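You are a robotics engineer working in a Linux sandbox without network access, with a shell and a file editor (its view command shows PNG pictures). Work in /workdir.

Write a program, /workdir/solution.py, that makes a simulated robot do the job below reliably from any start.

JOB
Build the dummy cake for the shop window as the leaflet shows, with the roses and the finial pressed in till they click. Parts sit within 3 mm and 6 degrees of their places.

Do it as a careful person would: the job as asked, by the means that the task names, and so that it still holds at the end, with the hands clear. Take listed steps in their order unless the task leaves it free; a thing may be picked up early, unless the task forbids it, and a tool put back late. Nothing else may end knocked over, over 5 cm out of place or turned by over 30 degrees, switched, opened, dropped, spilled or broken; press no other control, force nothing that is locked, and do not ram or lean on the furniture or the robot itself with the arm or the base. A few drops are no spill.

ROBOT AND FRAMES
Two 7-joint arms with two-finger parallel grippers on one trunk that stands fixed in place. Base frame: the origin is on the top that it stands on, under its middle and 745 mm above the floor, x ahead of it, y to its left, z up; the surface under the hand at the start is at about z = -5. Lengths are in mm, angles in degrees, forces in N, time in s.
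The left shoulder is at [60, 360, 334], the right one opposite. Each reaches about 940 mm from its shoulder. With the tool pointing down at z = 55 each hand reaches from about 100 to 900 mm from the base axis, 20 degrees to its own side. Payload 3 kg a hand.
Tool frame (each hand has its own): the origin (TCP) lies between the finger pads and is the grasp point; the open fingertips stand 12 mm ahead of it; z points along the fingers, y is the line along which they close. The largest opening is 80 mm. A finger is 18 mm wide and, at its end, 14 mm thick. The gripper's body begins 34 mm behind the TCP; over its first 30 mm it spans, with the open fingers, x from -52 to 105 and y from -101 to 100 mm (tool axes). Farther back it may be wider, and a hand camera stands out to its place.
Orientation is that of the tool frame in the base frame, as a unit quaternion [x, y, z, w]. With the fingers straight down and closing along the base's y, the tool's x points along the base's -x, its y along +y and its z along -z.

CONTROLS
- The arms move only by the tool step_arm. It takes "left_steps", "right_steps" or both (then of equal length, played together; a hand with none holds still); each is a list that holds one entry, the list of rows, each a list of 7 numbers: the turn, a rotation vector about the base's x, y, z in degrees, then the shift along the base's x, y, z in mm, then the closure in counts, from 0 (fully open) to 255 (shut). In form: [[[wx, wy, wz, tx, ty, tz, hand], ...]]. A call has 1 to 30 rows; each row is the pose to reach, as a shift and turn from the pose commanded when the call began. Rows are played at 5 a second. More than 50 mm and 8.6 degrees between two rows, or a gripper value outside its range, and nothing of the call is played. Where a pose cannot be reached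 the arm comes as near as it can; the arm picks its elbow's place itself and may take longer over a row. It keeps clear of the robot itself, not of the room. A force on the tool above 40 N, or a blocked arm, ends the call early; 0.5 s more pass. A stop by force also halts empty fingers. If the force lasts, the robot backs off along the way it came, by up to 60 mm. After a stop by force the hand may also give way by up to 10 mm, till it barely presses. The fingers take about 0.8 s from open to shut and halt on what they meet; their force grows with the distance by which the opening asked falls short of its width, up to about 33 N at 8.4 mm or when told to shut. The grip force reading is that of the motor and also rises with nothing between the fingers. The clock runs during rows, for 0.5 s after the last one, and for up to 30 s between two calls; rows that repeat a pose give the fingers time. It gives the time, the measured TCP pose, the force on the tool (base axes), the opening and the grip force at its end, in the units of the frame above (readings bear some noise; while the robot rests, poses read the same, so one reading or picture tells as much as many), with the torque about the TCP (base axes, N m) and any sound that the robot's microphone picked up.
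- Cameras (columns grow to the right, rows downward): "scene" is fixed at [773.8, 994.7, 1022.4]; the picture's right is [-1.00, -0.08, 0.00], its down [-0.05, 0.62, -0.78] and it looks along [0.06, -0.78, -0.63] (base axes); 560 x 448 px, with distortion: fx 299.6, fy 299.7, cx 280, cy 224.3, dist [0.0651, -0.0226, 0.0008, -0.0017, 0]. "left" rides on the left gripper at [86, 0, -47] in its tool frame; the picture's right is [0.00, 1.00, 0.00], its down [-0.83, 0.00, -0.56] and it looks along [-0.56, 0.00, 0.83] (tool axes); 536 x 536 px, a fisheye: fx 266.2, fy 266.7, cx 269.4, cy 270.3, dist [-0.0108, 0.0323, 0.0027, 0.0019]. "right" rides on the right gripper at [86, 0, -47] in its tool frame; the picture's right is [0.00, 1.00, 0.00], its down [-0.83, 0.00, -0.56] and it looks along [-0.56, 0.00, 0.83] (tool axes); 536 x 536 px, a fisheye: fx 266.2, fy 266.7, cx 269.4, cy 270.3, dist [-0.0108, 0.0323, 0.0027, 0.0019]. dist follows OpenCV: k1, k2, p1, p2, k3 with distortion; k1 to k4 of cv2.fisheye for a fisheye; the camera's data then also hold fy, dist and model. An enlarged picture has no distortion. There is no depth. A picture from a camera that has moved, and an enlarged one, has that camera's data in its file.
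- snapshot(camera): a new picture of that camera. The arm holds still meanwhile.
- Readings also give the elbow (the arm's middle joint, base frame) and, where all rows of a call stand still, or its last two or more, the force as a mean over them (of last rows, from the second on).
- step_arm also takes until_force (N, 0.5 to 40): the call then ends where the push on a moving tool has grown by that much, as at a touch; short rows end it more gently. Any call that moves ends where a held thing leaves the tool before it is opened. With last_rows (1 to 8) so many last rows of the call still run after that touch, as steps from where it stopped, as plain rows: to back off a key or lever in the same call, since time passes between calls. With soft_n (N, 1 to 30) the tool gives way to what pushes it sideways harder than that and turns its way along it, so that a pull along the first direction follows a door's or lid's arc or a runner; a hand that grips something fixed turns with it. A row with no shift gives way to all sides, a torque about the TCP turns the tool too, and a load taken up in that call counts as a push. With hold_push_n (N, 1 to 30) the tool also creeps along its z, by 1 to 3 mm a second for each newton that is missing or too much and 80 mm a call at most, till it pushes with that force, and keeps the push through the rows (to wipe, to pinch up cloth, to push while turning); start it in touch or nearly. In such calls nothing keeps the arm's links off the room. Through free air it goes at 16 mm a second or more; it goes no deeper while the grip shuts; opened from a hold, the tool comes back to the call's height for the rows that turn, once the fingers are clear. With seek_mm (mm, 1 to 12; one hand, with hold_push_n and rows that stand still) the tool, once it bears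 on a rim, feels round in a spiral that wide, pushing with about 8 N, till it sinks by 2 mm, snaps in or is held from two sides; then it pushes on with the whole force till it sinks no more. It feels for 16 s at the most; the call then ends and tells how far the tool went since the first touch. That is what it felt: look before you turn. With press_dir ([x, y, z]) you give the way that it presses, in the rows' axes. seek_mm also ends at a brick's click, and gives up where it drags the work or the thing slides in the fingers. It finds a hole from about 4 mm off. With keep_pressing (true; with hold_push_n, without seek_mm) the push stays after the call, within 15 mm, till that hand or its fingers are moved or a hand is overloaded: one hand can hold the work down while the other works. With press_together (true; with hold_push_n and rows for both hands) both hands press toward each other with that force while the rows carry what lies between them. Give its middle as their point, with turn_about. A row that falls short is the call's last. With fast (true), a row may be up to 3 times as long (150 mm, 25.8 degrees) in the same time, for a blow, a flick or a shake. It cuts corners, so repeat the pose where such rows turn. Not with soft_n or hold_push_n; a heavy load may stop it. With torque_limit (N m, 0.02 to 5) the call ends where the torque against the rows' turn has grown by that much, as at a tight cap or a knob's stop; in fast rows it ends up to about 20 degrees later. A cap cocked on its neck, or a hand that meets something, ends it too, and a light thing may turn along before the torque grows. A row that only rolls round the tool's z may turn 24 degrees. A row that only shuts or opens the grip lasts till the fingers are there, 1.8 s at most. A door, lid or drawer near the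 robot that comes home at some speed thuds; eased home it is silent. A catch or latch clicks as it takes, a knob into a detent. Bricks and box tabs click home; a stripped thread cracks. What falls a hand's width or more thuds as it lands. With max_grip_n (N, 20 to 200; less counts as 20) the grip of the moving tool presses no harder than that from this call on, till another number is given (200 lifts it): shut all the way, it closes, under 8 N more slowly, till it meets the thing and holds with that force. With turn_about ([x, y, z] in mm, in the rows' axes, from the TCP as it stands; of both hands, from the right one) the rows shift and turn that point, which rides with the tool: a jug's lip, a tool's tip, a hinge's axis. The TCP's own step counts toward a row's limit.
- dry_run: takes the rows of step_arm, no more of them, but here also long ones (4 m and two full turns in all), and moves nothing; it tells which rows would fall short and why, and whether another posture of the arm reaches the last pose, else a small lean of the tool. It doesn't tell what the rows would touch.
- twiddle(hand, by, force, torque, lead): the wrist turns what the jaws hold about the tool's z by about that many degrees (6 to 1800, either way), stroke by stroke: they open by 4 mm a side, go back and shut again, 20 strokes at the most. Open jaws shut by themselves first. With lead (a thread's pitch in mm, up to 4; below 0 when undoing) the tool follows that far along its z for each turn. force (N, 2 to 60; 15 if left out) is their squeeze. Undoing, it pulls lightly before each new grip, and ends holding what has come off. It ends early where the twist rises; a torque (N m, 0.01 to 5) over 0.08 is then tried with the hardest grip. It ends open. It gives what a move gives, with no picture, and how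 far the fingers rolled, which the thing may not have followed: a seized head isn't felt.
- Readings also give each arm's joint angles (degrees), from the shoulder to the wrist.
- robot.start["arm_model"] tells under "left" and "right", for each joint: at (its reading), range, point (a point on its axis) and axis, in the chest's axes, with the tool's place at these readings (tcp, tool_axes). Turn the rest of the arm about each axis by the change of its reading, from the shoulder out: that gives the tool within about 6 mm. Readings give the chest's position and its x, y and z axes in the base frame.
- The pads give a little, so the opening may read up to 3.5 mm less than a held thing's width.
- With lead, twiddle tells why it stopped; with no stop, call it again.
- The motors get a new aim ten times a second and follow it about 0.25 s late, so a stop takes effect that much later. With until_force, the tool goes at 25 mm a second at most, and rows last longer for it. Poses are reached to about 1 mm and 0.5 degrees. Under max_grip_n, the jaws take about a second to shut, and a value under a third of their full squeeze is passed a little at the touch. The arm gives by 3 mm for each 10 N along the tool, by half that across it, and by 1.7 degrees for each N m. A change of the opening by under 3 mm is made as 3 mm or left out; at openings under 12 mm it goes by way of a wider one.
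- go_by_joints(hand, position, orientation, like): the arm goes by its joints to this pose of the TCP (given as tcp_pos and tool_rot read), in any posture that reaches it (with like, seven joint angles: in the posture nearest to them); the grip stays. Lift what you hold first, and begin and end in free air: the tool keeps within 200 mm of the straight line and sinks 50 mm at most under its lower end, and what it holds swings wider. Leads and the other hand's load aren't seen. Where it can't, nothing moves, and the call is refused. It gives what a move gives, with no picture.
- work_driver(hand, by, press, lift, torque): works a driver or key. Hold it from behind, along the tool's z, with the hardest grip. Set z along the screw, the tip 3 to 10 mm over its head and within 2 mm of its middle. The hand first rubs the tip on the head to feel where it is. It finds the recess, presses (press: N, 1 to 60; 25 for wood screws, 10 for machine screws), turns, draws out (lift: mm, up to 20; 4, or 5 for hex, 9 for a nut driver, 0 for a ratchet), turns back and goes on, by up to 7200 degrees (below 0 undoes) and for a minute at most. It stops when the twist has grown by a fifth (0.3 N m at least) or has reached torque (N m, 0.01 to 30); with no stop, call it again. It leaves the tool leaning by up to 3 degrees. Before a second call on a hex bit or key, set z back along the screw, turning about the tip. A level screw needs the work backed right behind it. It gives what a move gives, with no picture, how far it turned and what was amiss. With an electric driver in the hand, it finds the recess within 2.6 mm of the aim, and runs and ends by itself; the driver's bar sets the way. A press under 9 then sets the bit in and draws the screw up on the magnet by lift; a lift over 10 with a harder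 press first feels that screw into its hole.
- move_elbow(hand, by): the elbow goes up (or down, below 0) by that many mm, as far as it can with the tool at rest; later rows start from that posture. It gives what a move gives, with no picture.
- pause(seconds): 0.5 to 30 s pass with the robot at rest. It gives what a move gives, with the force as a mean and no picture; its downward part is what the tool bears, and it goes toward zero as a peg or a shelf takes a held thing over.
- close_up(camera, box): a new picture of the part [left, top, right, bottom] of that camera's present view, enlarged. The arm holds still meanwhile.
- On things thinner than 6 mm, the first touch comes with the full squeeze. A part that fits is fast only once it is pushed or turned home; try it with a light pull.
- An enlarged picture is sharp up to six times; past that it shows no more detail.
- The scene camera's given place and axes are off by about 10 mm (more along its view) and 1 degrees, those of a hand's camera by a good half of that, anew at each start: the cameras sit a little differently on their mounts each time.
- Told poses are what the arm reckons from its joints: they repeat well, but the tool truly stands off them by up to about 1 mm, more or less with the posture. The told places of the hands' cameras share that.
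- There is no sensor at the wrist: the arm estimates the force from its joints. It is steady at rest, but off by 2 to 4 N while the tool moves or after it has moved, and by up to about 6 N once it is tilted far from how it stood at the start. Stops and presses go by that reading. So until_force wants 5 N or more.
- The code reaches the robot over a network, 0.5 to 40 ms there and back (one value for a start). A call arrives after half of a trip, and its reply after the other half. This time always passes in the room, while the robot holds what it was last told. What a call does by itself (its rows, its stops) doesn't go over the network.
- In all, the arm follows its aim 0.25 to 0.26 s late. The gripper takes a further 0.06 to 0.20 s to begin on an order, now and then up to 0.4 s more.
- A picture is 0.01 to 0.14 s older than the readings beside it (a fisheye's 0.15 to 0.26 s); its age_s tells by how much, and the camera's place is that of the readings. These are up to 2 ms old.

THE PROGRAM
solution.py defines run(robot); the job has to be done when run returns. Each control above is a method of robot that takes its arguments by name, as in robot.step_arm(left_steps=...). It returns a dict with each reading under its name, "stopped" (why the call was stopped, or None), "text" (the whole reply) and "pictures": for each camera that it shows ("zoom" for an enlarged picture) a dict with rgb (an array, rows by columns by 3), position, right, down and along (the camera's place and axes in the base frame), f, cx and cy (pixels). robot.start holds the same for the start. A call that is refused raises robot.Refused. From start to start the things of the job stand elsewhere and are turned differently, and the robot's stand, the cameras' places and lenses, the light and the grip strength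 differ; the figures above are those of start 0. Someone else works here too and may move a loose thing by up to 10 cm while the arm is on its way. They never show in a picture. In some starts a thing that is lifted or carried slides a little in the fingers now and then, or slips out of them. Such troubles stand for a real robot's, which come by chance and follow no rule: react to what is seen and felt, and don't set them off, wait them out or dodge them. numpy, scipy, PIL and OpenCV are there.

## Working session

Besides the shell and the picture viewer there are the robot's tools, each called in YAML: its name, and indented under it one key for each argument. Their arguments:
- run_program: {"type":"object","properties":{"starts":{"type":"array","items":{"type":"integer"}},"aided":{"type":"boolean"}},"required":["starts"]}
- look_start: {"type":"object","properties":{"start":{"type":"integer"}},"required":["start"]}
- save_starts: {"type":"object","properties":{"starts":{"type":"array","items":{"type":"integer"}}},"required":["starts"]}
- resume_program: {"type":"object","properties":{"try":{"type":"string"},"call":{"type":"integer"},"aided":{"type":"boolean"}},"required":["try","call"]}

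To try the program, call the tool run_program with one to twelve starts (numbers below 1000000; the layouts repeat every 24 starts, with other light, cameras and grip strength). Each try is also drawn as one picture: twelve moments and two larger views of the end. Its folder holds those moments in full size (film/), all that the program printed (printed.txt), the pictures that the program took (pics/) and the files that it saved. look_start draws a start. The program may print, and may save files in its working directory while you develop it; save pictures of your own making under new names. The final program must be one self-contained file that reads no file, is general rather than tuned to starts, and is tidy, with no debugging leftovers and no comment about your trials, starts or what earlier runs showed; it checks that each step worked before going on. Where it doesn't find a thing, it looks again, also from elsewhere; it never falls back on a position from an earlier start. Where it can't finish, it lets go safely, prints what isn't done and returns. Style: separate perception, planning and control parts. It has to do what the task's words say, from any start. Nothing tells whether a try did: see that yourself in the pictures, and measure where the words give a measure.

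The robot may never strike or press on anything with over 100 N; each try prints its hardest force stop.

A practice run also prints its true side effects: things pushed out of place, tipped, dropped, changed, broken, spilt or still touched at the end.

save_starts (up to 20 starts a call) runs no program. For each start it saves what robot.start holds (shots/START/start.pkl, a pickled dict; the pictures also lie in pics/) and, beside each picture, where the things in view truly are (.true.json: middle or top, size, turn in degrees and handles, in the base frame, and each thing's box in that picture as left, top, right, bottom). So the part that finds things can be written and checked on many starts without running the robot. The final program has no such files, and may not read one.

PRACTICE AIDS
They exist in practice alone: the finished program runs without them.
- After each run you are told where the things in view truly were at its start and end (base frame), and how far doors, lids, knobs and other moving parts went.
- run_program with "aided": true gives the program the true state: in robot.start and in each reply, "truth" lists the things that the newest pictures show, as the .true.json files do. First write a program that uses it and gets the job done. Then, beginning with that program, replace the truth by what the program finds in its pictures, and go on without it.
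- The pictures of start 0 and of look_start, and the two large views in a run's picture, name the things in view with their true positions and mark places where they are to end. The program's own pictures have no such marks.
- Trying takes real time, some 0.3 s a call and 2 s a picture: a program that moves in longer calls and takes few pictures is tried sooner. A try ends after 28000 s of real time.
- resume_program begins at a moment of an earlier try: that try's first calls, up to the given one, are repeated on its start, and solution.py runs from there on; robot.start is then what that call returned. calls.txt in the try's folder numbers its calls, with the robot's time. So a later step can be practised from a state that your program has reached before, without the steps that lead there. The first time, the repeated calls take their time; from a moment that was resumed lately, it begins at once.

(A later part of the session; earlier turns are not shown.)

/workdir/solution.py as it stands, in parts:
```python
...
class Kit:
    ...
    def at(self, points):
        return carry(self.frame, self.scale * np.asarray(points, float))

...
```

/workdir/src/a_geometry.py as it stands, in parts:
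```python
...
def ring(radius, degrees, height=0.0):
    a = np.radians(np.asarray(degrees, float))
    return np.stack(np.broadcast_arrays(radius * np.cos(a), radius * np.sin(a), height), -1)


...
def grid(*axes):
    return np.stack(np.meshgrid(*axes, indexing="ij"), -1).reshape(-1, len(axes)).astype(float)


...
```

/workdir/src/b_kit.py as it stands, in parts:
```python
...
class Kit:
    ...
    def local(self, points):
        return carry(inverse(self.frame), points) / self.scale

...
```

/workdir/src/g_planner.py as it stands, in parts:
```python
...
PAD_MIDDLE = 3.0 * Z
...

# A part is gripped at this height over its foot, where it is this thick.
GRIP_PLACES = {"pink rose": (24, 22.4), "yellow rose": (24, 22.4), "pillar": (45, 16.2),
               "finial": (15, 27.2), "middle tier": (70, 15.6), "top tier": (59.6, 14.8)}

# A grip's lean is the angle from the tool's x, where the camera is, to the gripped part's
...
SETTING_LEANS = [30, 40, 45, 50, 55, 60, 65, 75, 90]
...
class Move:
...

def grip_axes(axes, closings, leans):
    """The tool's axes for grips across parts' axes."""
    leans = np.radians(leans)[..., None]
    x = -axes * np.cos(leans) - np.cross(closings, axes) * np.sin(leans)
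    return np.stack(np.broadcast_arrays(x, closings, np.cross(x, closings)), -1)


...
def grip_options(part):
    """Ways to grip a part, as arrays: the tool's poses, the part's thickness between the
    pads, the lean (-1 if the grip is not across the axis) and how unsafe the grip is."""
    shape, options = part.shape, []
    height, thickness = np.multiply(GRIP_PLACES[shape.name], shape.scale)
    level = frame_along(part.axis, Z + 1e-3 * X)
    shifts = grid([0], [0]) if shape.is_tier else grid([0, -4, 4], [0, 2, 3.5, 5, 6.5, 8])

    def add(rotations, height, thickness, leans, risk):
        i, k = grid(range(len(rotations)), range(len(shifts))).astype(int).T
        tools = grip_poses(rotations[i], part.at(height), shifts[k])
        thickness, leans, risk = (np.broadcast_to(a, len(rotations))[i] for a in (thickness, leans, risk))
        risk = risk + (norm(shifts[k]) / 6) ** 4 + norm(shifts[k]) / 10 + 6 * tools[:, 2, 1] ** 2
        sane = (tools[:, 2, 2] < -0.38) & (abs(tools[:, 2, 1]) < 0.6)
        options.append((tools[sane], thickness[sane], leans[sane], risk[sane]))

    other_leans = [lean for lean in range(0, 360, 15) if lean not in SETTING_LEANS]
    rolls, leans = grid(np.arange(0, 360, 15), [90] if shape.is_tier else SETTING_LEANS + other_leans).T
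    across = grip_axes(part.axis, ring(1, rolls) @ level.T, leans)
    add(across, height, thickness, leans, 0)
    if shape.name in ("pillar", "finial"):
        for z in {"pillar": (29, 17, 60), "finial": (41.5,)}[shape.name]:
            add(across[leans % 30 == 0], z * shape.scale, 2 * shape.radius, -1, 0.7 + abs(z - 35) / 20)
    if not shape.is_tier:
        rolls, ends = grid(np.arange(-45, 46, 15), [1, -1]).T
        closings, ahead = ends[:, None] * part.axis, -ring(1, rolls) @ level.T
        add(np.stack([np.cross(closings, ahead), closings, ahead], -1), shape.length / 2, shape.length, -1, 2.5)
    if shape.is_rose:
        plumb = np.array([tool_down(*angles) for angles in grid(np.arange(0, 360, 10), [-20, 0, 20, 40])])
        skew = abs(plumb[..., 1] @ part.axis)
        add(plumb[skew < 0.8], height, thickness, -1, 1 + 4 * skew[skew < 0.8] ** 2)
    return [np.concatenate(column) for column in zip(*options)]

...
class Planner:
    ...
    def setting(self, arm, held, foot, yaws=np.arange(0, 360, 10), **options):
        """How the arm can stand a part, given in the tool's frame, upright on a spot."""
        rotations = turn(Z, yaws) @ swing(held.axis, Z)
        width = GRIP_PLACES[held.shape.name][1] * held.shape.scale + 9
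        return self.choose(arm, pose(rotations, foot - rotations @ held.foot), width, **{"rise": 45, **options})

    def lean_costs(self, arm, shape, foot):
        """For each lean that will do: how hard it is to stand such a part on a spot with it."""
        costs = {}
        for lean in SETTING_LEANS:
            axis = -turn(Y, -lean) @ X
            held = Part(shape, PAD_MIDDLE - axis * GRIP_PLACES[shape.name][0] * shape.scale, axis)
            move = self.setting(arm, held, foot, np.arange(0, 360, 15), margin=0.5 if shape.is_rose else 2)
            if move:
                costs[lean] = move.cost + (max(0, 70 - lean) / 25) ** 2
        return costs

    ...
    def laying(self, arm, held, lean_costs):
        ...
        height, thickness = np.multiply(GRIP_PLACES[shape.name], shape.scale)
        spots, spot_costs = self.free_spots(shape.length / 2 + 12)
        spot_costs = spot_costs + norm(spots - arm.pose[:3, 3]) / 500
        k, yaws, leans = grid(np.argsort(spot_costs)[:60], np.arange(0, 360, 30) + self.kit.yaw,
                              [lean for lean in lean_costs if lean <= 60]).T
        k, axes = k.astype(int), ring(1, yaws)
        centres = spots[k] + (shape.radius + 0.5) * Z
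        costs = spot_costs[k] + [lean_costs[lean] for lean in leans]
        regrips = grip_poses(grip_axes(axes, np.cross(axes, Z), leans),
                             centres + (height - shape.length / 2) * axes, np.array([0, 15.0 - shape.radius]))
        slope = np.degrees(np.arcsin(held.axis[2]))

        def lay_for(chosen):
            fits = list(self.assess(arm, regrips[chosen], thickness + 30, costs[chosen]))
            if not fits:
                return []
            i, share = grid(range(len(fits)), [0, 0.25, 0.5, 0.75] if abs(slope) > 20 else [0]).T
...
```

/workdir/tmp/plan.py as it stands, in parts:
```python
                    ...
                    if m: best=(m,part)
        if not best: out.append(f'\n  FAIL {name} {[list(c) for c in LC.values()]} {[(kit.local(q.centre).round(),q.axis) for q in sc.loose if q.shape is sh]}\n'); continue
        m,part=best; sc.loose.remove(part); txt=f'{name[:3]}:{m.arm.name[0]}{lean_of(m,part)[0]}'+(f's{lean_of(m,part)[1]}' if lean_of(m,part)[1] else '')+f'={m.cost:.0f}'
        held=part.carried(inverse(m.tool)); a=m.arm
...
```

```bash
cd /workdir && python3 - <<'EOF'
p='/workdir/src/g_planner.py'; s=open(p).read()
s=s.replace("np.cross(axes, Z), leans)","np.cross(Z, axes), leans)")
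s=s.replace('''# A part is gripped at this height over its foot, where it is this thick.
GRIP_PLACES = {"pink rose": (24, 22.4), "yellow rose": (24, 22.4), "pillar": (45, 16.2),
               "finial": (15, 27.2), "middle tier": (70, 15.6), "top tier": (59.6, 14.8)}
''','''# Where the pads can take a part: heights over its foot, and its thickness there. It is put
# in its place by the first; the others serve to fetch it.
GRIP_PLACES = {"pink rose": [(28.5, 22.4), (24.5, 22.4)], "yellow rose": [(28.5, 22.4), (24.5, 22.4)],
               "pillar": [(45, 16.2), (39, 16.2), (29, 16.2), (17, 19.6), (60, 19.6)],
               "finial": [(17, 27.2), (14, 27.2), (41.5, 25.4)],
               "middle tier": [(69, 15.6)], "top tier": [(59.6, 14.8)]}
''')
s=s.replace('''def grip_axes(''','''def grip_places(shape):
    return shape.scale * np.array(GRIP_PLACES[shape.name])


def grip_axes(''')
s=s.replace('''    height, thickness = np.multiply(GRIP_PLACES[shape.name], shape.scale)
    level''','''    level''')
s=s.replace("np.multiply(GRIP_PLACES[shape.name], shape.scale)","grip_places(shape)[0]")
s=s.replace("GRIP_PLACES[held.shape.name][1] * held.shape.scale","grip_places(held.shape)[0, 1]").replace("GRIP_PLACES[shape.name][0] * shape.scale","grip_places(shape)[0, 0]")
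s=s.replace('''        sane = (tools''','''        leans = np.where((tools[:, :3, :3] @ PAD_MIDDLE + tools[:, :3, 3] - part.at(height)) @ part.axis > -1, leans, -1)
        sane = (tools''')
a=s.index("    other_leans ="); b=s.index("    if not shape.is_tier:\n        rolls, ends")
s=s[:a]+'''    for place, (height, thickness) in enumerate(grip_places(shape)):
        leans = [90] if shape.is_tier else range(0, 360, 15) if place else SETTING_LEANS
        rolls, leans = grid(np.arange(0, 360, 15), leans).T
        add(grip_axes(part.axis, ring(1, rolls) @ level.T, leans), height, thickness,
            -1 if place else leans, 0.5 * max(0, place - 1))
'''+s[b:]
open(p,'w').write(s)
p='/workdir/tmp/plan.py'; s=open(p).read()
s=s.replace(" {[(kit.local(q.centre).round(),q.axis) for q in sc.loose if q.shape is sh]}\\n'); continue"," {[(kit.local(q.centre).round(),q.axis) for q in sc.loose if q.shape is sh][:1]}\\n'); continue")
open(p,'w').write(s)
EOF
export OMP_NUM_THREADS=1 OPENBLAS_NUM_THREADS=1; (python3 tmp/plan.py 0 1 2 3 4 5 6 > tmp/o1.txt 2>&1 & python3 tmp/plan.py 7 8 9 10 11 12 13 > tmp/o2.txt 2>&1; wait); cat tmp/o1.txt tmp/o2.txt | cut -c1-420 | head -40
```

```text
0 20s pin:l90=1 pin:l65=2 pin:l40=7 pin:l0s-23=11>65=3 pin:l-154s-90=12>60=3 pin:l146s-39=12>65=2 pil:l75=1 pil:l75=1 pil:l40=7 mid:r90=0 yel:l50=3 yel:l50=3 yel:l0=9>65=2 pil:l45=4 pil:l30=5 pil:l-15=10>55=3 top:r90=0 fin:r50=3
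1 24s pin:l55=4 pin:l55=4 pin:l30=8 pin:r0=11>60=3 pin:l-15=11>60=4 pin:l-21s-25=12NOLAY pil:l75=1 pil:l75=1 pil:r75=1 mid:r90=0 yel:l40=6 yel:l30=8 yel:l-45=14>65=3 pil:l50=3 pil:l40=5 pil:l180=10>60=3 top:r90=0 fin:r40=6
2 29s pin:l90=1 pin:l30=5 pin:l180=9>60=3 pin:r-165=11>60=3 pin:l180=14>65=3 
  FAIL pink rose [[30, 40, 45, 50, 55, 60, 65, 75, 90], [30, 40, 45, 50, 55, 60, 65, 75, 90]] [(array([-182.,  385.,  -76.]), array([ 1.  , -0.09,  0.01]))]
 pil:l75=1 pil:l75=1 pil:l65=1 mid:r90=0 yel:l-150=11>55=3 yel:l0s31=12>60=3 yel:l174s90=14>55=3 pil:l75=1 pil:l60=2 pil:l76s-90=13>60=3 top:r90=0 fin:r40=5
3 19s pin:l60=3 pin:l50=4 pin:l40=5 pin:l60=6 pin:r40=13 pin:l-49s-3=15>55=4 pil:l75=1 pil:l75=1 pil:r75=2 mid:r90=0 yel:l90=1 yel:l75=2 yel:l65=3 pil:l40=4 pil:l30=6 pil:l-171s-90=13>60=5 top:r90=0 fin:r50=3
4 43s pin:l30=7 pin:r180=10>60=3 pin:l6s34=12>55=4 
  FAIL pink rose [[45, 50, 55, 60, 65, 75, 90], [30, 40, 45, 50, 55, 60, 65, 75, 90]] [(array([-59., 423., -79.]), array([ 0.98, -0.19,  0.09]))]
 
  FAIL pink rose [[50, 55, 60, 65, 75, 90], [30, 40, 45, 50, 55, 60, 65, 75, 90]] [(array([-59., 423., -79.]), array([ 0.98, -0.19,  0.09]))]
 
  FAIL pink rose [[30, 40, 45, 50, 55, 60, 65, 75, 90], [30, 40, 45, 50, 55, 60, 65, 75, 90]] [(array([-59., 423., -79.]), array([ 0.98, -0.19,  0.09]))]
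 pil:l75=1 pil:l75=2 pil:l55=4 mid:r90=0 yel:l-30=10>55=4 yel:l1s29=11>65=3 yel:l-22s37=13NOLAY pil:l0=11>60=3 pil:l-11s-90=13>50=4 pil:l56s-90=13>60=5 top:r90=0 fin:r0=12>55=3
5 27s pin:r90=1 pin:r40=6 pin:l180=10>60=3 pin:l-150=10>65=3 pin:l163s-15=11>60=4 pin:r-60=17>50=4 pil:r65=2 pil:l55=3 pil:l-165=9>65=3 mid:r90=0 yel:r40=7 yel:l17s-41=13NOLAY yel:l-45=14>50=4 pil:l-165=11>65=3 pil:l81s-90=13>65=3 pil:l-152s-90=13>65=4 top:r90=0 fin:r50=3
6 27s pin:l60=3 pin:l55=3 pin:l30=6 pin:l180=9>65=2 pin:l22s-49=13NOLAY 
  FAIL pink rose [[30, 40, 45, 50, 55, 60, 65, 75, 90], [30, 40, 45, 50, 55, 60, 65, 75, 90]] [(array([-62., 426., -73.]), array([ 0.03, -0.05, -1.  ]))]
 pil:l65=1 pil:l60=1 pil:l65=1 mid:r90=0 yel:l-21s24=12NOLAY yel:l-180s52=13>65=2 yel:l-72s90=13>65=2 pil:l65=3 pil:l-15=9NOLAY 
  FAIL pillar [[30, 40, 45, 50, 55, 60, 65, 75, 90], [30, 40, 45, 50, 55, 60, 65, 75, 90]] [(array([-161.,  127.,  -79.]), array([ 0.33, -0.94,  0.02]))]
 top:r90=0 fin:r-30=9>55=3
7 25s pin:l90=1 pin:l30=9 pin:l180=10>55=4 pin:l-179s30=11>55=3 pin:l-177s-47=12>55=3 pin:r-135s-44=16NOLAY pil:l75=1 pil:l75=1 pil:r75=2 mid:r90=0 yel:l15=9>65=3 yel:l0s35=12>65=3 yel:l-45=13>55=3 pil:l50=4 pil:l30=7 pil:l-1s-90=12>65=3 top:r90=0 fin:r-165=9>55=3
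8 38s pin:l90=1 pin:l30=6 pin:r-167s-31=12NOLAY pin:l-61s-38=14NOLAY pin:r-120=16>60=3 pin:l0=17>55=4 pil:l45=4 pil:l45=5 pil:l0=10>60=4 mid:r90=0 yel:l40=5 yel:l30=8 
  FAIL yellow rose [[40, 45, 50, 55, 60, 65, 75, 90], [30, 40, 45, 50, 55, 60, 65, 75, 90]] [(array([122., 343., -65.]), array([ 0.54, -0.84,  0.02]))]
 pil:l180=11>65=3 pil:l179s90=12>65=3 pil:l-151s-90=14>60=4 top:r90=0 fin:l180=11>60=4
9 41s pin:l90=1 pin:l60=5 pin:l175s-17=11>60=3 pin:l-169s-48=12NOLAY pin:l41s-48=15NOLAY 
  FAIL pink rose [[30, 40, 45, 50, 55, 60, 65, 75, 90], [30, 40, 45, 50, 55, 60, 65, 75, 90]] [(array([ 80., 428., -73.]), array([-0.03,  0.04, -1.  ]))]
 pil:l45=4 pil:l40=5 pil:l0=11>60=3 mid:l90=2 yel:l-2s-6=10>65=3 yel:l-30=11>60=3 yel:l175s29=11>65=3 pil:l8s-90=12>65=3 pil:l79s-90=13>65=2 pil:l-100s-90=14>65=3 top:r90=0 fin:r-165=9>55=3
10 22s pin:l90=1 pin:r55=3 pin:l40=4 pin:l30=9 pin:l-1s33=11>60=4 pin:l-48s-3=16>50=4 pil:l75=1 pil:l50=3 pil:l180=9>65=3 mid:r90=0 yel:l-178s-26=11>55=3 yel:l-3s90=13>65=3 yel:l-50s-5=14>65=3 pil:l40=5 pil:l40=5 pil:l-28s-90=12>65=3 top:r90=0 fin:r-15=9>55=3
11 16s pin:l40=4 pin:l60=5 pin:l30=7 pin:l-15=10>65=3 pin:l-24s-28=13>65=3 pin:l12s51=14>65=3 pil:l65=1 pil:l75=1 pil:l50=5 mid:r90=1 yel:l55=3 yel:l60=3 yel:r30=9 pil:l40=6 pil:l-15=10>60=3 pil:l180=9>60=3 top:r90=0 fin:l50=4
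12 30s pin:l40=4 pin:l40=5 pin:l30=7NOROUTE pin:l30=14 pin:l28s-45=18>60=3 pin:l0=20>60=3 pil:l75=1 pil:l75=1 pil:r75=2 mid:r90=0 yel:l50=5 yel:l40=8 yel:l55=9 pil:l30=7 pil:l40=5 pil:l-109s90=14>55=3 top:r90=0 fin:r-166s-90=12>55=4
13 17s pin:l90=1 pin:l55=4 pin:l30=6 pin:l0=9>65=3 pin:l45=10 pin:l50=11 pil:l75=1 pil:l75=1 pil:l75=1 mid:r90=1 yel:l90=1 yel:l30=6 yel:l-117s-90=12>65=3 pil:l0=11>55=3 pil:l0=13>65=2 pil:l172s90=13>65=3 top:r90=0 fin:r50=4
```

```bash
cd /workdir && ls -la . src dev && wc src/*
```

```text
.:
total 72
drwxr-xr-x  9 agent agent  4096 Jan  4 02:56 .
drwxr-xr-x 22 root  root   4096 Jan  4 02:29 ..
drwxr-xr-x  2 agent agent  4096 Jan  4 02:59 dev
drwxr-xr-x  2 agent agent  4096 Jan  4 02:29 pics
drwxr-xr-x 28 agent agent  4096 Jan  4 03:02 runs
drwxr-xr-x 26 agent agent  4096 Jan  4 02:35 shots
-rw-r--r--  1 agent agent 28997 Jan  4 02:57 solution.py
drwxr-xr-x  2 agent agent  4096 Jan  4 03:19 src
drwxr-xr-x  3 agent agent  4096 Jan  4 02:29 start0
drwxr-xr-x  2 agent agent  4096 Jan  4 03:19 tmp

dev:
total 52
drwxr-xr-x 2 agent agent 4096 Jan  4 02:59 .
drwxr-xr-x 9 agent agent 4096 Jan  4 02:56 ..
-rw-r--r-- 1 agent agent 3783 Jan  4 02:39 base.py
-rw-r--r-- 1 agent agent 1576 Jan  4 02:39 e1.py
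-rw-r--r-- 1 agent agent  470 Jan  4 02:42 e2.py
-rw-r--r-- 1 agent agent 1541 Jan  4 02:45 e3.py
-rw-r--r-- 1 agent agent 1380 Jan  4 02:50 e4.py
-rw-r--r-- 1 agent agent  870 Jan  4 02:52 e5.py
-rw-r--r-- 1 agent agent 1373 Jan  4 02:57 e6.py
-rw-r--r-- 1 agent agent 1371 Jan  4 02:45 holes0.py
-rw-r--r-- 1 agent agent 4672 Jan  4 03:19 load.py
-rw-r--r-- 1 agent agent 1949 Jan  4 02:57 trace.py

src:
total 84
drwxr-xr-x 2 agent agent  4096 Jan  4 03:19 .
drwxr-xr-x 9 agent agent  4096 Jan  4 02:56 ..
-rw-r--r-- 1 agent agent  3692 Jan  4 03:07 a_geometry.py
-rw-r--r-- 1 agent agent  7634 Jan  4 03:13 b_kit.py
-rw-r--r-- 1 agent agent  9859 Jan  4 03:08 c_views.py
-rw-r--r-- 1 agent agent 20787 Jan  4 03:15 d_parts.py
-rw-r--r-- 1 agent agent  4094 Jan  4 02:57 f_chain.py
-rw-r--r-- 1 agent agent 16374 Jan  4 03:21 g_planner.py
-rw-r--r-- 1 agent agent  5538 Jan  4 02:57 h_arm.py
  112   419  3692 src/a_geometry.py
  164  1028  7634 src/b_kit.py
  214  1157  9859 src/c_views.py
  371  2543 20787 src/d_parts.py
   74   484  4094 src/f_chain.py
  291  2014 16374 src/g_planner.py
  125   559  5538 src/h_arm.py
 1351  8204 67978 total
```

```bash
cd /workdir && cat src/a_geometry.py src/b_kit.py
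```

```text
"""Builds the three-tier window cake in the order of its leaflet.

Lengths are in mm and angles in degrees. A pose is a 4 x 4 matrix. The sections are:
geometry, the kit's shapes, perception, planning and control.
"""
from dataclasses import dataclass, field, replace
from functools import cache
from itertools import product

import cv2
import numpy as np
from scipy.optimize import least_squares
from scipy.spatial.transform import Rotation

# ======================================================================================
# Geometry
# ======================================================================================

X, Y, Z = np.eye(3)


def norm(v):
    return np.sqrt(np.square(v).sum(-1))


def unit(v):
    v = np.asarray(v, float)
    return v / np.maximum(norm(v), 1e-9)[..., None]


def turn(axis, degrees):
    """Rotation matrix about an axis; a stack of them for an array of angles."""
    vectors = np.radians(np.asarray(degrees, float))[..., None] * unit(axis)
    return Rotation.from_rotvec(vectors.reshape(-1, 3)).as_matrix().reshape(*vectors.shape, 3)


def turn_vector(matrix):
    return Rotation.from_matrix(matrix).as_rotvec(degrees=True)


def turn_matrix(vector):
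    return Rotation.from_rotvec(vector, degrees=True).as_matrix()


def angle_between(a, b):
    return np.degrees(np.arccos(np.clip((unit(a) * unit(b)).sum(-1), -1, 1)))


def swing(a, b):
    """The smallest rotation that takes direction a to direction b."""
    axis = np.cross(a, b)
    return turn(axis if norm(axis) > 1e-6 else frame_along(a)[:, 0], angle_between(a, b))


def frame_along(z, x=(0.8, 0.53, 0.28)):
    """Axes (as columns) with the given z, and x as near to the given one as can be."""
    z = unit(z)
    y = unit(np.cross(z, x))
    return np.stack([np.cross(y, z), y, np.broadcast_to(z, y.shape)], -1)


def pose(rotation=np.eye(3), position=(0, 0, 0)):
    rotation, position = np.asarray(rotation), np.asarray(position)
    out = np.zeros((*np.broadcast_shapes(rotation.shape[:-2], position.shape[:-1]), 4, 4))
    out[..., :3, :3], out[..., :3, 3], out[..., 3, 3] = rotation, position, 1
    return out


def inverse(frame):
    back = np.swapaxes(frame[..., :3, :3], -1, -2)
    return pose(back, -(back @ frame[..., :3, 3:])[..., 0])


def shifted(frame, shift):
    return pose(frame[..., :3, :3], frame[..., :3, 3] + shift)


def carry(frame, points):
    """Points given in a frame, in its parent's axes; a stack of frames gives a stack."""
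    origin = frame[:3, 3] if frame.ndim == 2 else frame[..., None, :3, 3]
    return np.asarray(points) @ np.swapaxes(frame[..., :3, :3], -1, -2) + origin


def ring(radius, degrees, height=0.0):
    a = np.radians(np.asarray(degrees, float))
    return np.stack(np.broadcast_arrays(radius * np.cos(a), radius * np.sin(a), height), -1)


def heading(v):
    return np.degrees(np.arctan2(v[..., 1], v[..., 0]))


def grid(*axes):
    return np.stack(np.meshgrid(*axes, indexing="ij"), -1).reshape(-1, len(axes)).astype(float)


def climb(score, guesses, spreads, keep=12, brood=20):
    """Improves rows of parameters by random steps of shrinking spread. Gives the kept rows,
    the best first. score takes the rows and the present spread."""
    random = np.random.default_rng(0)
    for spread in spreads:
        best = guesses[np.argsort(-score(guesses, spread))[:keep]]
        young = np.repeat(best, brood, axis=0)
        guesses = np.vstack([best, young + spread * random.normal(size=young.shape)])
    return best


def tool_down(yaw=0.0, pitch=0.0):
    """Fingers down, camera toward the robot; pitch raises the camera's side."""
    return turn(Z, yaw) @ turn(Y, pitch) @ np.diag([-1.0, 1.0, -1.0])


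# ======================================================================================
# The kit. Its sizes share one scale factor, which is measured at each start.
# ======================================================================================

COLOURS = ["white", "green", "pink", "yellow", "gold", "icing", "trim"]


@dataclass(eq=False)
class Shape:
    """A solid of revolution. Each row of the outline is a height over the foot, a radius,
    and the colour of the surface from there to the next row."""
    name: str
    outline: list
    sink: float = 0.0       # how much of the foot goes into a socket; of a tier, its top face
    scale: float = 1.0

    def __post_init__(self):
        self.z, self.r = self.scale * np.array([row[:2] for row in self.outline], float).T
        self.z = self.z + 0.002 * np.arange(len(self.z))     # so that every band is a cone
        self.colours = np.array([COLOURS.index(row[2]) for row in self.outline[:-1]])
        self.length, self.radius = self.z[-1], self.r.max()
        self.seat = self.sink * self.scale
        self.is_rose, self.is_tier = "rose" in self.name, "tier" in self.name

    def radius_at(self, z):
        return np.interp(z, self.z, self.r, left=0, right=0)

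    def distance(self, z, r):
        """How far the points at these heights and radii lie outside; below 0 inside."""
        rise, flare = np.diff(self.z), np.diff(self.r)
        dz, dr = z[..., None] - self.z[:-1], r[..., None] - self.r[:-1]
        share = np.clip((dz * rise + dr * flare) / (rise ** 2 + flare ** 2), 0, 1)
        gap = np.hypot(dz - share * rise, dr - share * flare).min(-1)
        return np.where(r < self.radius_at(z), -gap, gap)

    def cast(self, origins, rays):
        """How far each ray runs till it meets the surface (or infinity), and the band it meets."""
        (ox, oy, oz), (dx, dy, dz) = (np.moveaxis(v, -1, 0)[..., None] for v in (origins, rays))
        slope = np.diff(self.r) / np.diff(self.z)
        p, q = slope * dz, self.r[:-1] + slope * (oz - self.z[:-1])
        square = (q * dx - p * ox) ** 2 + (q * dy - p * oy) ** 2 - (ox * dy - oy * dx) ** 2
        run = (p * q - ox * dx - oy * dy - np.sqrt(abs(square))) / (dx * dx + dy * dy - p * p + 1e-12)
        z = oz + run * dz
        run = np.where((square > 0) & (z >= self.z[:-1]) & (z <= self.z[1:]), run, np.inf)
        return run.min(-1), run.argmin(-1)


def rose(colour):
    return Shape(colour + " rose", [
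        (0, 0, "white"), (0, 1.1, "white"), (2, 2.45, "white"), (12.7, 2.45, "green"),
        (12.7, 5.8, "green"), (16.8, 10.2, "green"), (16.8, 9.3, colour), (26, 11.2, colour),
        (30.5, 8.5, colour), (32.4, 4, colour), (32.4, 0, None)], sink=12.7)


def tier(name, plate, body, top, post, length):
    return Shape(name, [
        (0, 0, "trim"), (0, plate, "trim"), (7.5, plate, "trim"), (7.5, body, "trim"),
        (27, body, "icing"), (top - 4, body, "icing"), (top - 1.2, body - 1.2, "icing"),
        (top, body - 4, "icing"), (top, post, "icing"), (length - 1.5, post, "icing"),
        (length, post - 1.5, "icing"), (length, 0, None)], sink=top)


SHAPES = [
    rose("pink"), rose("yellow"),
    Shape("pillar", [
        (0, 0, "white"), (0, 2, "white"), (2.3, 3.85, "white"), (13.8, 3.85, "gold"),
        (13.8, 9.8, "gold"), (17.9, 9.8, "gold"), (19.9, 8.1, "gold"), (57.4, 8.1, "gold"),
        (59.4, 9.8, "gold"), (63.4, 9.8, "gold"), (63.4, 3.85, "white"), (65, 3.85, "white"),
        (69, 1.8, "white"), (69, 0, None)], sink=13.8),
    Shape("finial", [
        (0, 0, "gold"), (0, 13.6, "gold"), (23, 13.6, "gold"), (26.6, 4.9, "gold"),
        (30.7, 4.9, "white"), (36.5, 11.4, "white"), (39, 12.7, "white"), (44, 12.7, "white"),
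        (46.5, 11.5, "white"), (56.7, 3, "white"), (62.6, 0.9, "white"), (62.6, 0, None)]),
    tier("middle tier", 76.2, 68.2, 52.6, 7.8, 77.3),
    tier("top tier", 48.8, 41.8, 46.9, 7.4, 66.6),
]
COUNTS = {"pink rose": 6, "yellow rose": 3, "pillar": 6, "finial": 1,
          "middle tier": 1, "top tier": 1}

# The bottom tier, its board and the rack are one piece. Its frame lies in the middle of
# the bottom tier's top face, with y toward the rack.
PINK_SOCKETS = ring(90, np.arange(30, 360, 60))
GOLD_SOCKETS = ring(54.8, [180, 60, -60])
UPPER_GOLD_SOCKETS = ring(33.15, [180, 60, -60])        # in the middle tier's top face
YELLOW_SOCKETS = ring(54.15, [0, 120, -120])
SOCKET_RING, ROSE_HOLE, PILLAR_HOLE = 7.2, 2.7, 4.2
RACK_SOCKETS = grid([-78.3, 0, 83.2], 171.2 + 50.85 * np.arange(5), [-59.9])
RACK_TAKES_PILLAR = np.isin(np.arange(15), [0, 1, 2, 3, 4, 9])
BOTTOM_TIER = Shape("bottom tier", [
    (0, 0, "trim"), (0, 122, "trim"), (7, 122, "trim"), (7, 112, "trim"), (13, 112, "trim"),
    (13, 108, "icing"), (75.4, 108, "icing"), (75.4, 0, None)])
# Opposite corners of the blocks that loose parts can lie on.
TABLE = np.array([[-700, -618, -130], [228, 618, -89.5]])
BOARD = np.array([[-131.3, -410, -89.5], [160, 410, -75.4]])
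RACK = np.array([[-105, 148, -75.4], [110, 398, -59.9]])


@dataclass(eq=False)
class Part:
    """A shape at a place: the middle of its foot and the direction from there to its top."""
    shape: Shape
    foot: np.ndarray
    axis: np.ndarray
    merit: float = 0.0      # how plainly the pictures showed it

    def at(self, z):
        return self.foot + np.multiply.outer(z, self.axis)

    @property
    def centre(self):
        return self.at(self.shape.length / 2)

    @property
    def frame(self):
        return pose(frame_along(self.axis), self.foot)

    def carried(self, frame):
        return Part(self.shape, carry(frame, self.foot), frame[:3, :3] @ self.axis)

    def distance(self, points):
        """How far points lie outside the part; below 0 inside."""
        z = (points - self.foot) @ self.axis
        return self.shape.distance(z, norm(points - self.at(z)))

    def overlaps(self, other):
        z = np.linspace(0.1, 0.9, 9) * self.shape.length
        return (other.distance(self.at(z)) < self.shape.radius_at(z) - 5).any()

    def hulls(self, margin=0.0):
        """The corner points of convex pieces that together make up the part."""
        circles = carry(self.frame, ring(self.shape.r[:, None] + margin, np.arange(0, 360, 10),
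                                         self.shape.z[:, None]))
        return list(np.concatenate([circles[:-1], circles[1:]], 1))


def over(block, points):
    return ((points[..., :2] >= block[0, :2]) & (points[..., :2] <= block[1, :2])).all(-1)


class Kit:
    """Where the fixed part of the kit stands and how large everything is."""

    def __init__(self, centre, yaw, scale):
        self.centre, self.yaw, self.scale = np.array(centre, float), yaw, scale
        self.frame = pose(turn(Z, yaw), centre)
        self.shapes = {s.name: replace(s, scale=scale) for s in SHAPES}
        self.table = TABLE / [scale, scale, 1]
        self.bottom_tier = Part(replace(BOTTOM_TIER, scale=scale), self.at(BOARD[1] * Z), Z)

    def at(self, points):
        return carry(self.frame, self.scale * np.asarray(points, float))

    def local(self, points):
        return carry(inverse(self.frame), points) / self.scale

    def ground(self, points):
        """The height of the table, the board or the rack under each point."""
        p = self.local(points)
        rows, columns = (abs(p[..., i:i + 1] - np.unique(RACK_SOCKETS[:, i])).min(-1) for i in (0, 1))
        on_rack = over(RACK, p) & (np.hypot(rows, columns) > PILLAR_HOLE)
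        heights = np.where(on_rack, RACK[1, 2], np.where(over(BOARD, p), BOARD[1, 2], TABLE[1, 2]))
        return self.centre[2] + self.scale * heights
```

```bash
cd /workdir && cat src/c_views.py
```

```text
# ======================================================================================
# Perception: pictures and the cameras' mounts
# ======================================================================================

def told_frame(picture):
    axes = np.column_stack([picture["right"], picture["down"], picture["along"]])
    return pose(Rotation.from_matrix(axes).as_matrix(), picture["position"])


@dataclass(eq=False)
class Camera:
    """What has been learnt about a hand's camera."""
    mount: np.ndarray = field(default_factory=pose)     # its true frame in its told frame
    white: np.ndarray = field(default_factory=lambda: np.ones(3))   # how it shows icing


class View:
    """A picture with the geometry of the camera that took it."""

    def __init__(self, picture, camera, blinds=()):
        self.rgb, self.camera, self.told = picture["rgb"], camera, told_frame(picture)
        self.focal = np.array([picture["f"], picture.get("fy", picture["f"])], float)
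        self.middle = np.array([picture["cx"], picture["cy"]], float)
        self.fisheye = np.array(picture["dist"]) if picture.get("model") == "fisheye" else None
        self.size = np.array(self.rgb.shape[1::-1])
        self.blinds = blinds        # convex solids in front of the scene, as corner points
        self.evidence = None

    @property
    def frame(self):
        return self.told @ self.camera.mount

    @property
    def position(self):
        return self.frame[:3, 3]

    def project(self, points, frame=None):
        frame = self.frame if frame is None else frame
        q = (np.asarray(points) - frame[:3, 3]) @ frame[:3, :3]
        if self.fisheye is None:
            return q[..., :2] / np.maximum(q[..., 2:], 1) * self.focal + self.middle
        off = np.maximum(norm(q[..., :2]), 1e-9)
        theta = np.arctan2(off, q[..., 2])
        bent = theta * np.polyval([*self.fisheye[::-1], 1], theta ** 2)
        return q[..., :2] * (bent / off)[..., None] * self.focal + self.middle

    def rays(self, pixels):
        flat = (np.asarray(pixels, float) - self.middle) / self.focal
        if self.fisheye is not None:
            flat = cv2.fisheye.undistortPoints(flat.reshape(1, -1, 2), np.eye(3),
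                                               self.fisheye).reshape(flat.shape)
        return unit(flat @ self.frame[:3, :2].T + self.frame[:3, 2])

    def on_plane(self, pixels, point, normal=Z):
        rays = self.rays(pixels)
        return self.position + rays * ((point - self.position) @ normal / (rays @ normal))[..., None]

    def px_per_mm(self, point):
        return self.focal[0] / max((point - self.position) @ self.frame[:3, 2], 1)

    def inside(self, pixels, margin=0):
        return ((pixels >= margin) & (pixels <= self.size - 1 - margin)).all(-1)

    def shows(self, points, margin=0):
        return self.inside(self.project(points), margin)

    def clear_of(self, hulls):
        """A mask of the pixels, off the picture's border, that none of these solids covers."""
        mask = np.pad(np.ones(self.size[::-1] - 2, np.uint8), 1)
        frame = self.frame
        for hull in hulls:
            ahead = hull[(hull - frame[:3, 3]) @ frame[:3, 2] > 5]
            if len(ahead):
                pixels = self.project(ahead, frame).round().astype(np.int32)
                cv2.fillConvexPoly(mask, cv2.convexHull(np.clip(pixels, -20000, 20000)), 0)
        return mask


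def sample(image, pixels):
    """Interpolated values of an image at a (rows, columns, 2) array of pixels."""
    return cv2.remap(image, np.ascontiguousarray(pixels, np.float32), None, cv2.INTER_LINEAR,
                     borderMode=cv2.BORDER_REPLICATE)


def blur(image, sigma):
    return cv2.GaussianBlur(image, (0, 0), sigma)


def disc(radius):
    return cv2.getStructuringElement(cv2.MORPH_ELLIPSE, (2 * int(radius) + 1,) * 2)


def peaks(image, spacing, least):
    """Pixels of the local maxima of an image, the highest first."""
    rows, columns = np.nonzero((image == cv2.dilate(image, disc(spacing))) & (image > least))
    order = np.argsort(-image[rows, columns])
    return np.column_stack([columns, rows])[order].astype(float)


def ridge(strength, offsets, preference=1.0):
    """For each row of edge strengths: the offset of its peak, to a fraction of a step,
    and the peak's height."""
    rows = np.arange(len(strength))
    k = (strength * preference)[:, 1:-1].argmax(1) + 1
    before, top, after = (strength[rows, k + i] for i in (-1, 0, 1))
    part = np.clip(0.5 * (before - after) / np.minimum(before - 2 * top + after, -1e-9), -1, 1)
    return offsets[k] + part * (offsets[1] - offsets[0]), top


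def dark_spots(view, point, normal=Z, width=9.0):
    """Where the small dark spots of a picture lie, if they lie in the given plane."""
    shrink = min(1.0, 8 / (width * view.px_per_mm(point)))
    grey = view.rgb[..., 1:].mean(2, dtype=np.float32)
    grey = np.log(cv2.resize(grey, None, fx=shrink, fy=shrink, interpolation=cv2.INTER_AREA) + 10)
    depth = blur(cv2.morphologyEx(grey, cv2.MORPH_BLACKHAT, disc(6)), 1.2)
    pixels = (peaks(depth * (grey + depth > np.log(70)), 3, 0.2)[:400] + 0.5) / shrink - 0.5
    return view.on_plane(pixels, point, normal) if len(pixels) else np.zeros((0, 3))


def fit_circle(view, centre, radius, normal=Z, reach=2.0):
    """The middle of the circular edge of about this radius near the given point, or None."""
    spokes = ring(1, np.arange(0, 360, 7.5))
    terms = np.column_stack([spokes[:, :2], np.ones(len(spokes))])
    axes, found, image = frame_along(normal), radius, view.rgb.astype(np.float32)
    if not view.shows(centre + radius * spokes @ axes.T, 2).all():
        return None
    for span in (reach, 0.6 * reach, 0.8):
        radii = found + np.arange(-span - 0.3, span + 0.35, 0.1)
        points = centre + radii[:, None] * (spokes @ axes.T)[:, None]
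        strips = cv2.GaussianBlur(sample(image, view.project(points)), (7, 1), 1.5)
        edges, _ = ridge(norm(np.gradient(strips, axis=1)), radii)
        weights = np.ones(len(spokes))
        for _ in range(8):
            fit = np.linalg.lstsq(terms * weights[:, None], edges * weights, rcond=None)[0]
            errors = edges - terms @ fit
            weights = 1 / np.hypot(1, errors / 0.15)
        centre, found = centre + axes[:, :2] @ fit[:2], fit[2]
    good = np.median(abs(errors)) < 0.2 and abs(found - radius) < 0.4 + 0.08 * radius
    return centre if good else None


def match_pattern(spots, pattern, slack):
    """Lay a flat pattern over spots, both as complex numbers. Gives the mean miss, the
    pattern's middle and its complex turn and stretch, which is within slack of 1."""
    first, second = np.meshgrid(spots, spots)
    factors = (second - first) / (pattern[1] - pattern[0])
    fits = abs(abs(factors) - 1) < slack
    if not fits.any():
        return np.inf, 0j, 1 + 0j
    factors = factors[fits]
    middles = first[fits] - factors * pattern[0]
    misses = np.mean([np.minimum(abs((middles + factors * p)[:, None] - spots).min(1), 10)
                      for p in pattern], axis=0)
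    best = misses.argmin()
    return misses[best], middles[best], factors[best]


def flat(points):
    return points[..., 0] + 1j * points[..., 1]


def sight_kit(view, height=80.0):
    """A rough place of the bottom tier from its nine sockets in one picture, or None."""
    ahead = view.on_plane(view.size / 2, height * Z)
    spots = dark_spots(view, ahead)
    spots = flat(spots[norm(spots - ahead) < 450])
    pattern = flat(np.vstack([PINK_SOCKETS[[0, 3, 1, 2, 4, 5]], GOLD_SOCKETS]))
    miss, middle, factor = match_pattern(spots, pattern, 0.2)
    if miss > 2.5:
        return None
    yaw = (np.angle(factor, deg=True) + 60) % 120 - 60
    return Kit([middle.real, middle.imag, height], yaw, abs(factor))


def pink_rings(view):
    """The indices and pixels of the pink socket rings that an enlarged picture shows."""
    kit = sight_kit(view)
    if kit is None:
        return [], []
    centres = [fit_circle(view, p, SOCKET_RING * kit.scale, reach=2.5) for p in kit.at(PINK_SOCKETS)]
    seen = [i for i, centre in enumerate(centres) if centre is not None]
    return seen, np.array([view.project(centres[i]) for i in seen])


def calibrate(views, rough):
    """Solves for the cameras' mounts (set in place) and the kit's place and scale, from
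    pictures of the bottom tier. Gives the kit, or None if the pictures do not agree."""
    cameras = list(dict.fromkeys(view.camera for view in views))
    sightings = [(view, *pink_rings(view)) for view in views]
    sightings = [s for s in sightings if len(s[1]) >= 3]
    if any(sum(s[0].camera is camera for s in sightings) < 4 for camera in cameras):
        return None

    def errors(x):
        for camera, m in zip(cameras, x[5:].reshape(-1, 6)):
            camera.mount = pose(turn_matrix(m[3:]), m[:3])
        rings = carry(pose(turn(Z, x[3]), x[:3]), x[4] * PINK_SOCKETS)
        return np.concatenate([(view.project(rings[seen]) - pixels).ravel() / view.px_per_mm(x[:3])
                               for view, seen, pixels in sightings] + [0.02 * x[5:]])

    start = np.r_[rough.centre, rough.yaw, rough.scale, np.zeros(6 * len(cameras))]
    x = least_squares(errors, start, loss="soft_l1", f_scale=0.5, x_scale="jac").x
    if np.median(abs(errors(x))) > 0.6:
        return None
    kit = Kit(x[:3], x[3], x[4])
    icing = kit.at(ring(np.c_[[30, 72, 105]], np.arange(0, 360, 20), np.c_[[0, 0, -20]]))
    colours = np.vstack([sample(s[0].rgb, s[0].project(icing)).reshape(-1, 3) for s in sightings]) + 1.0
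    colours = colours[colours.max(1) <= max(243, np.percentile(colours.max(1), 3))]
    colours = colours[colours.max(1) >= np.median(colours.max(1))]
    for camera in cameras:
        camera.white = np.median(colours / colours[:, 1:2], axis=0)
    return kit
```

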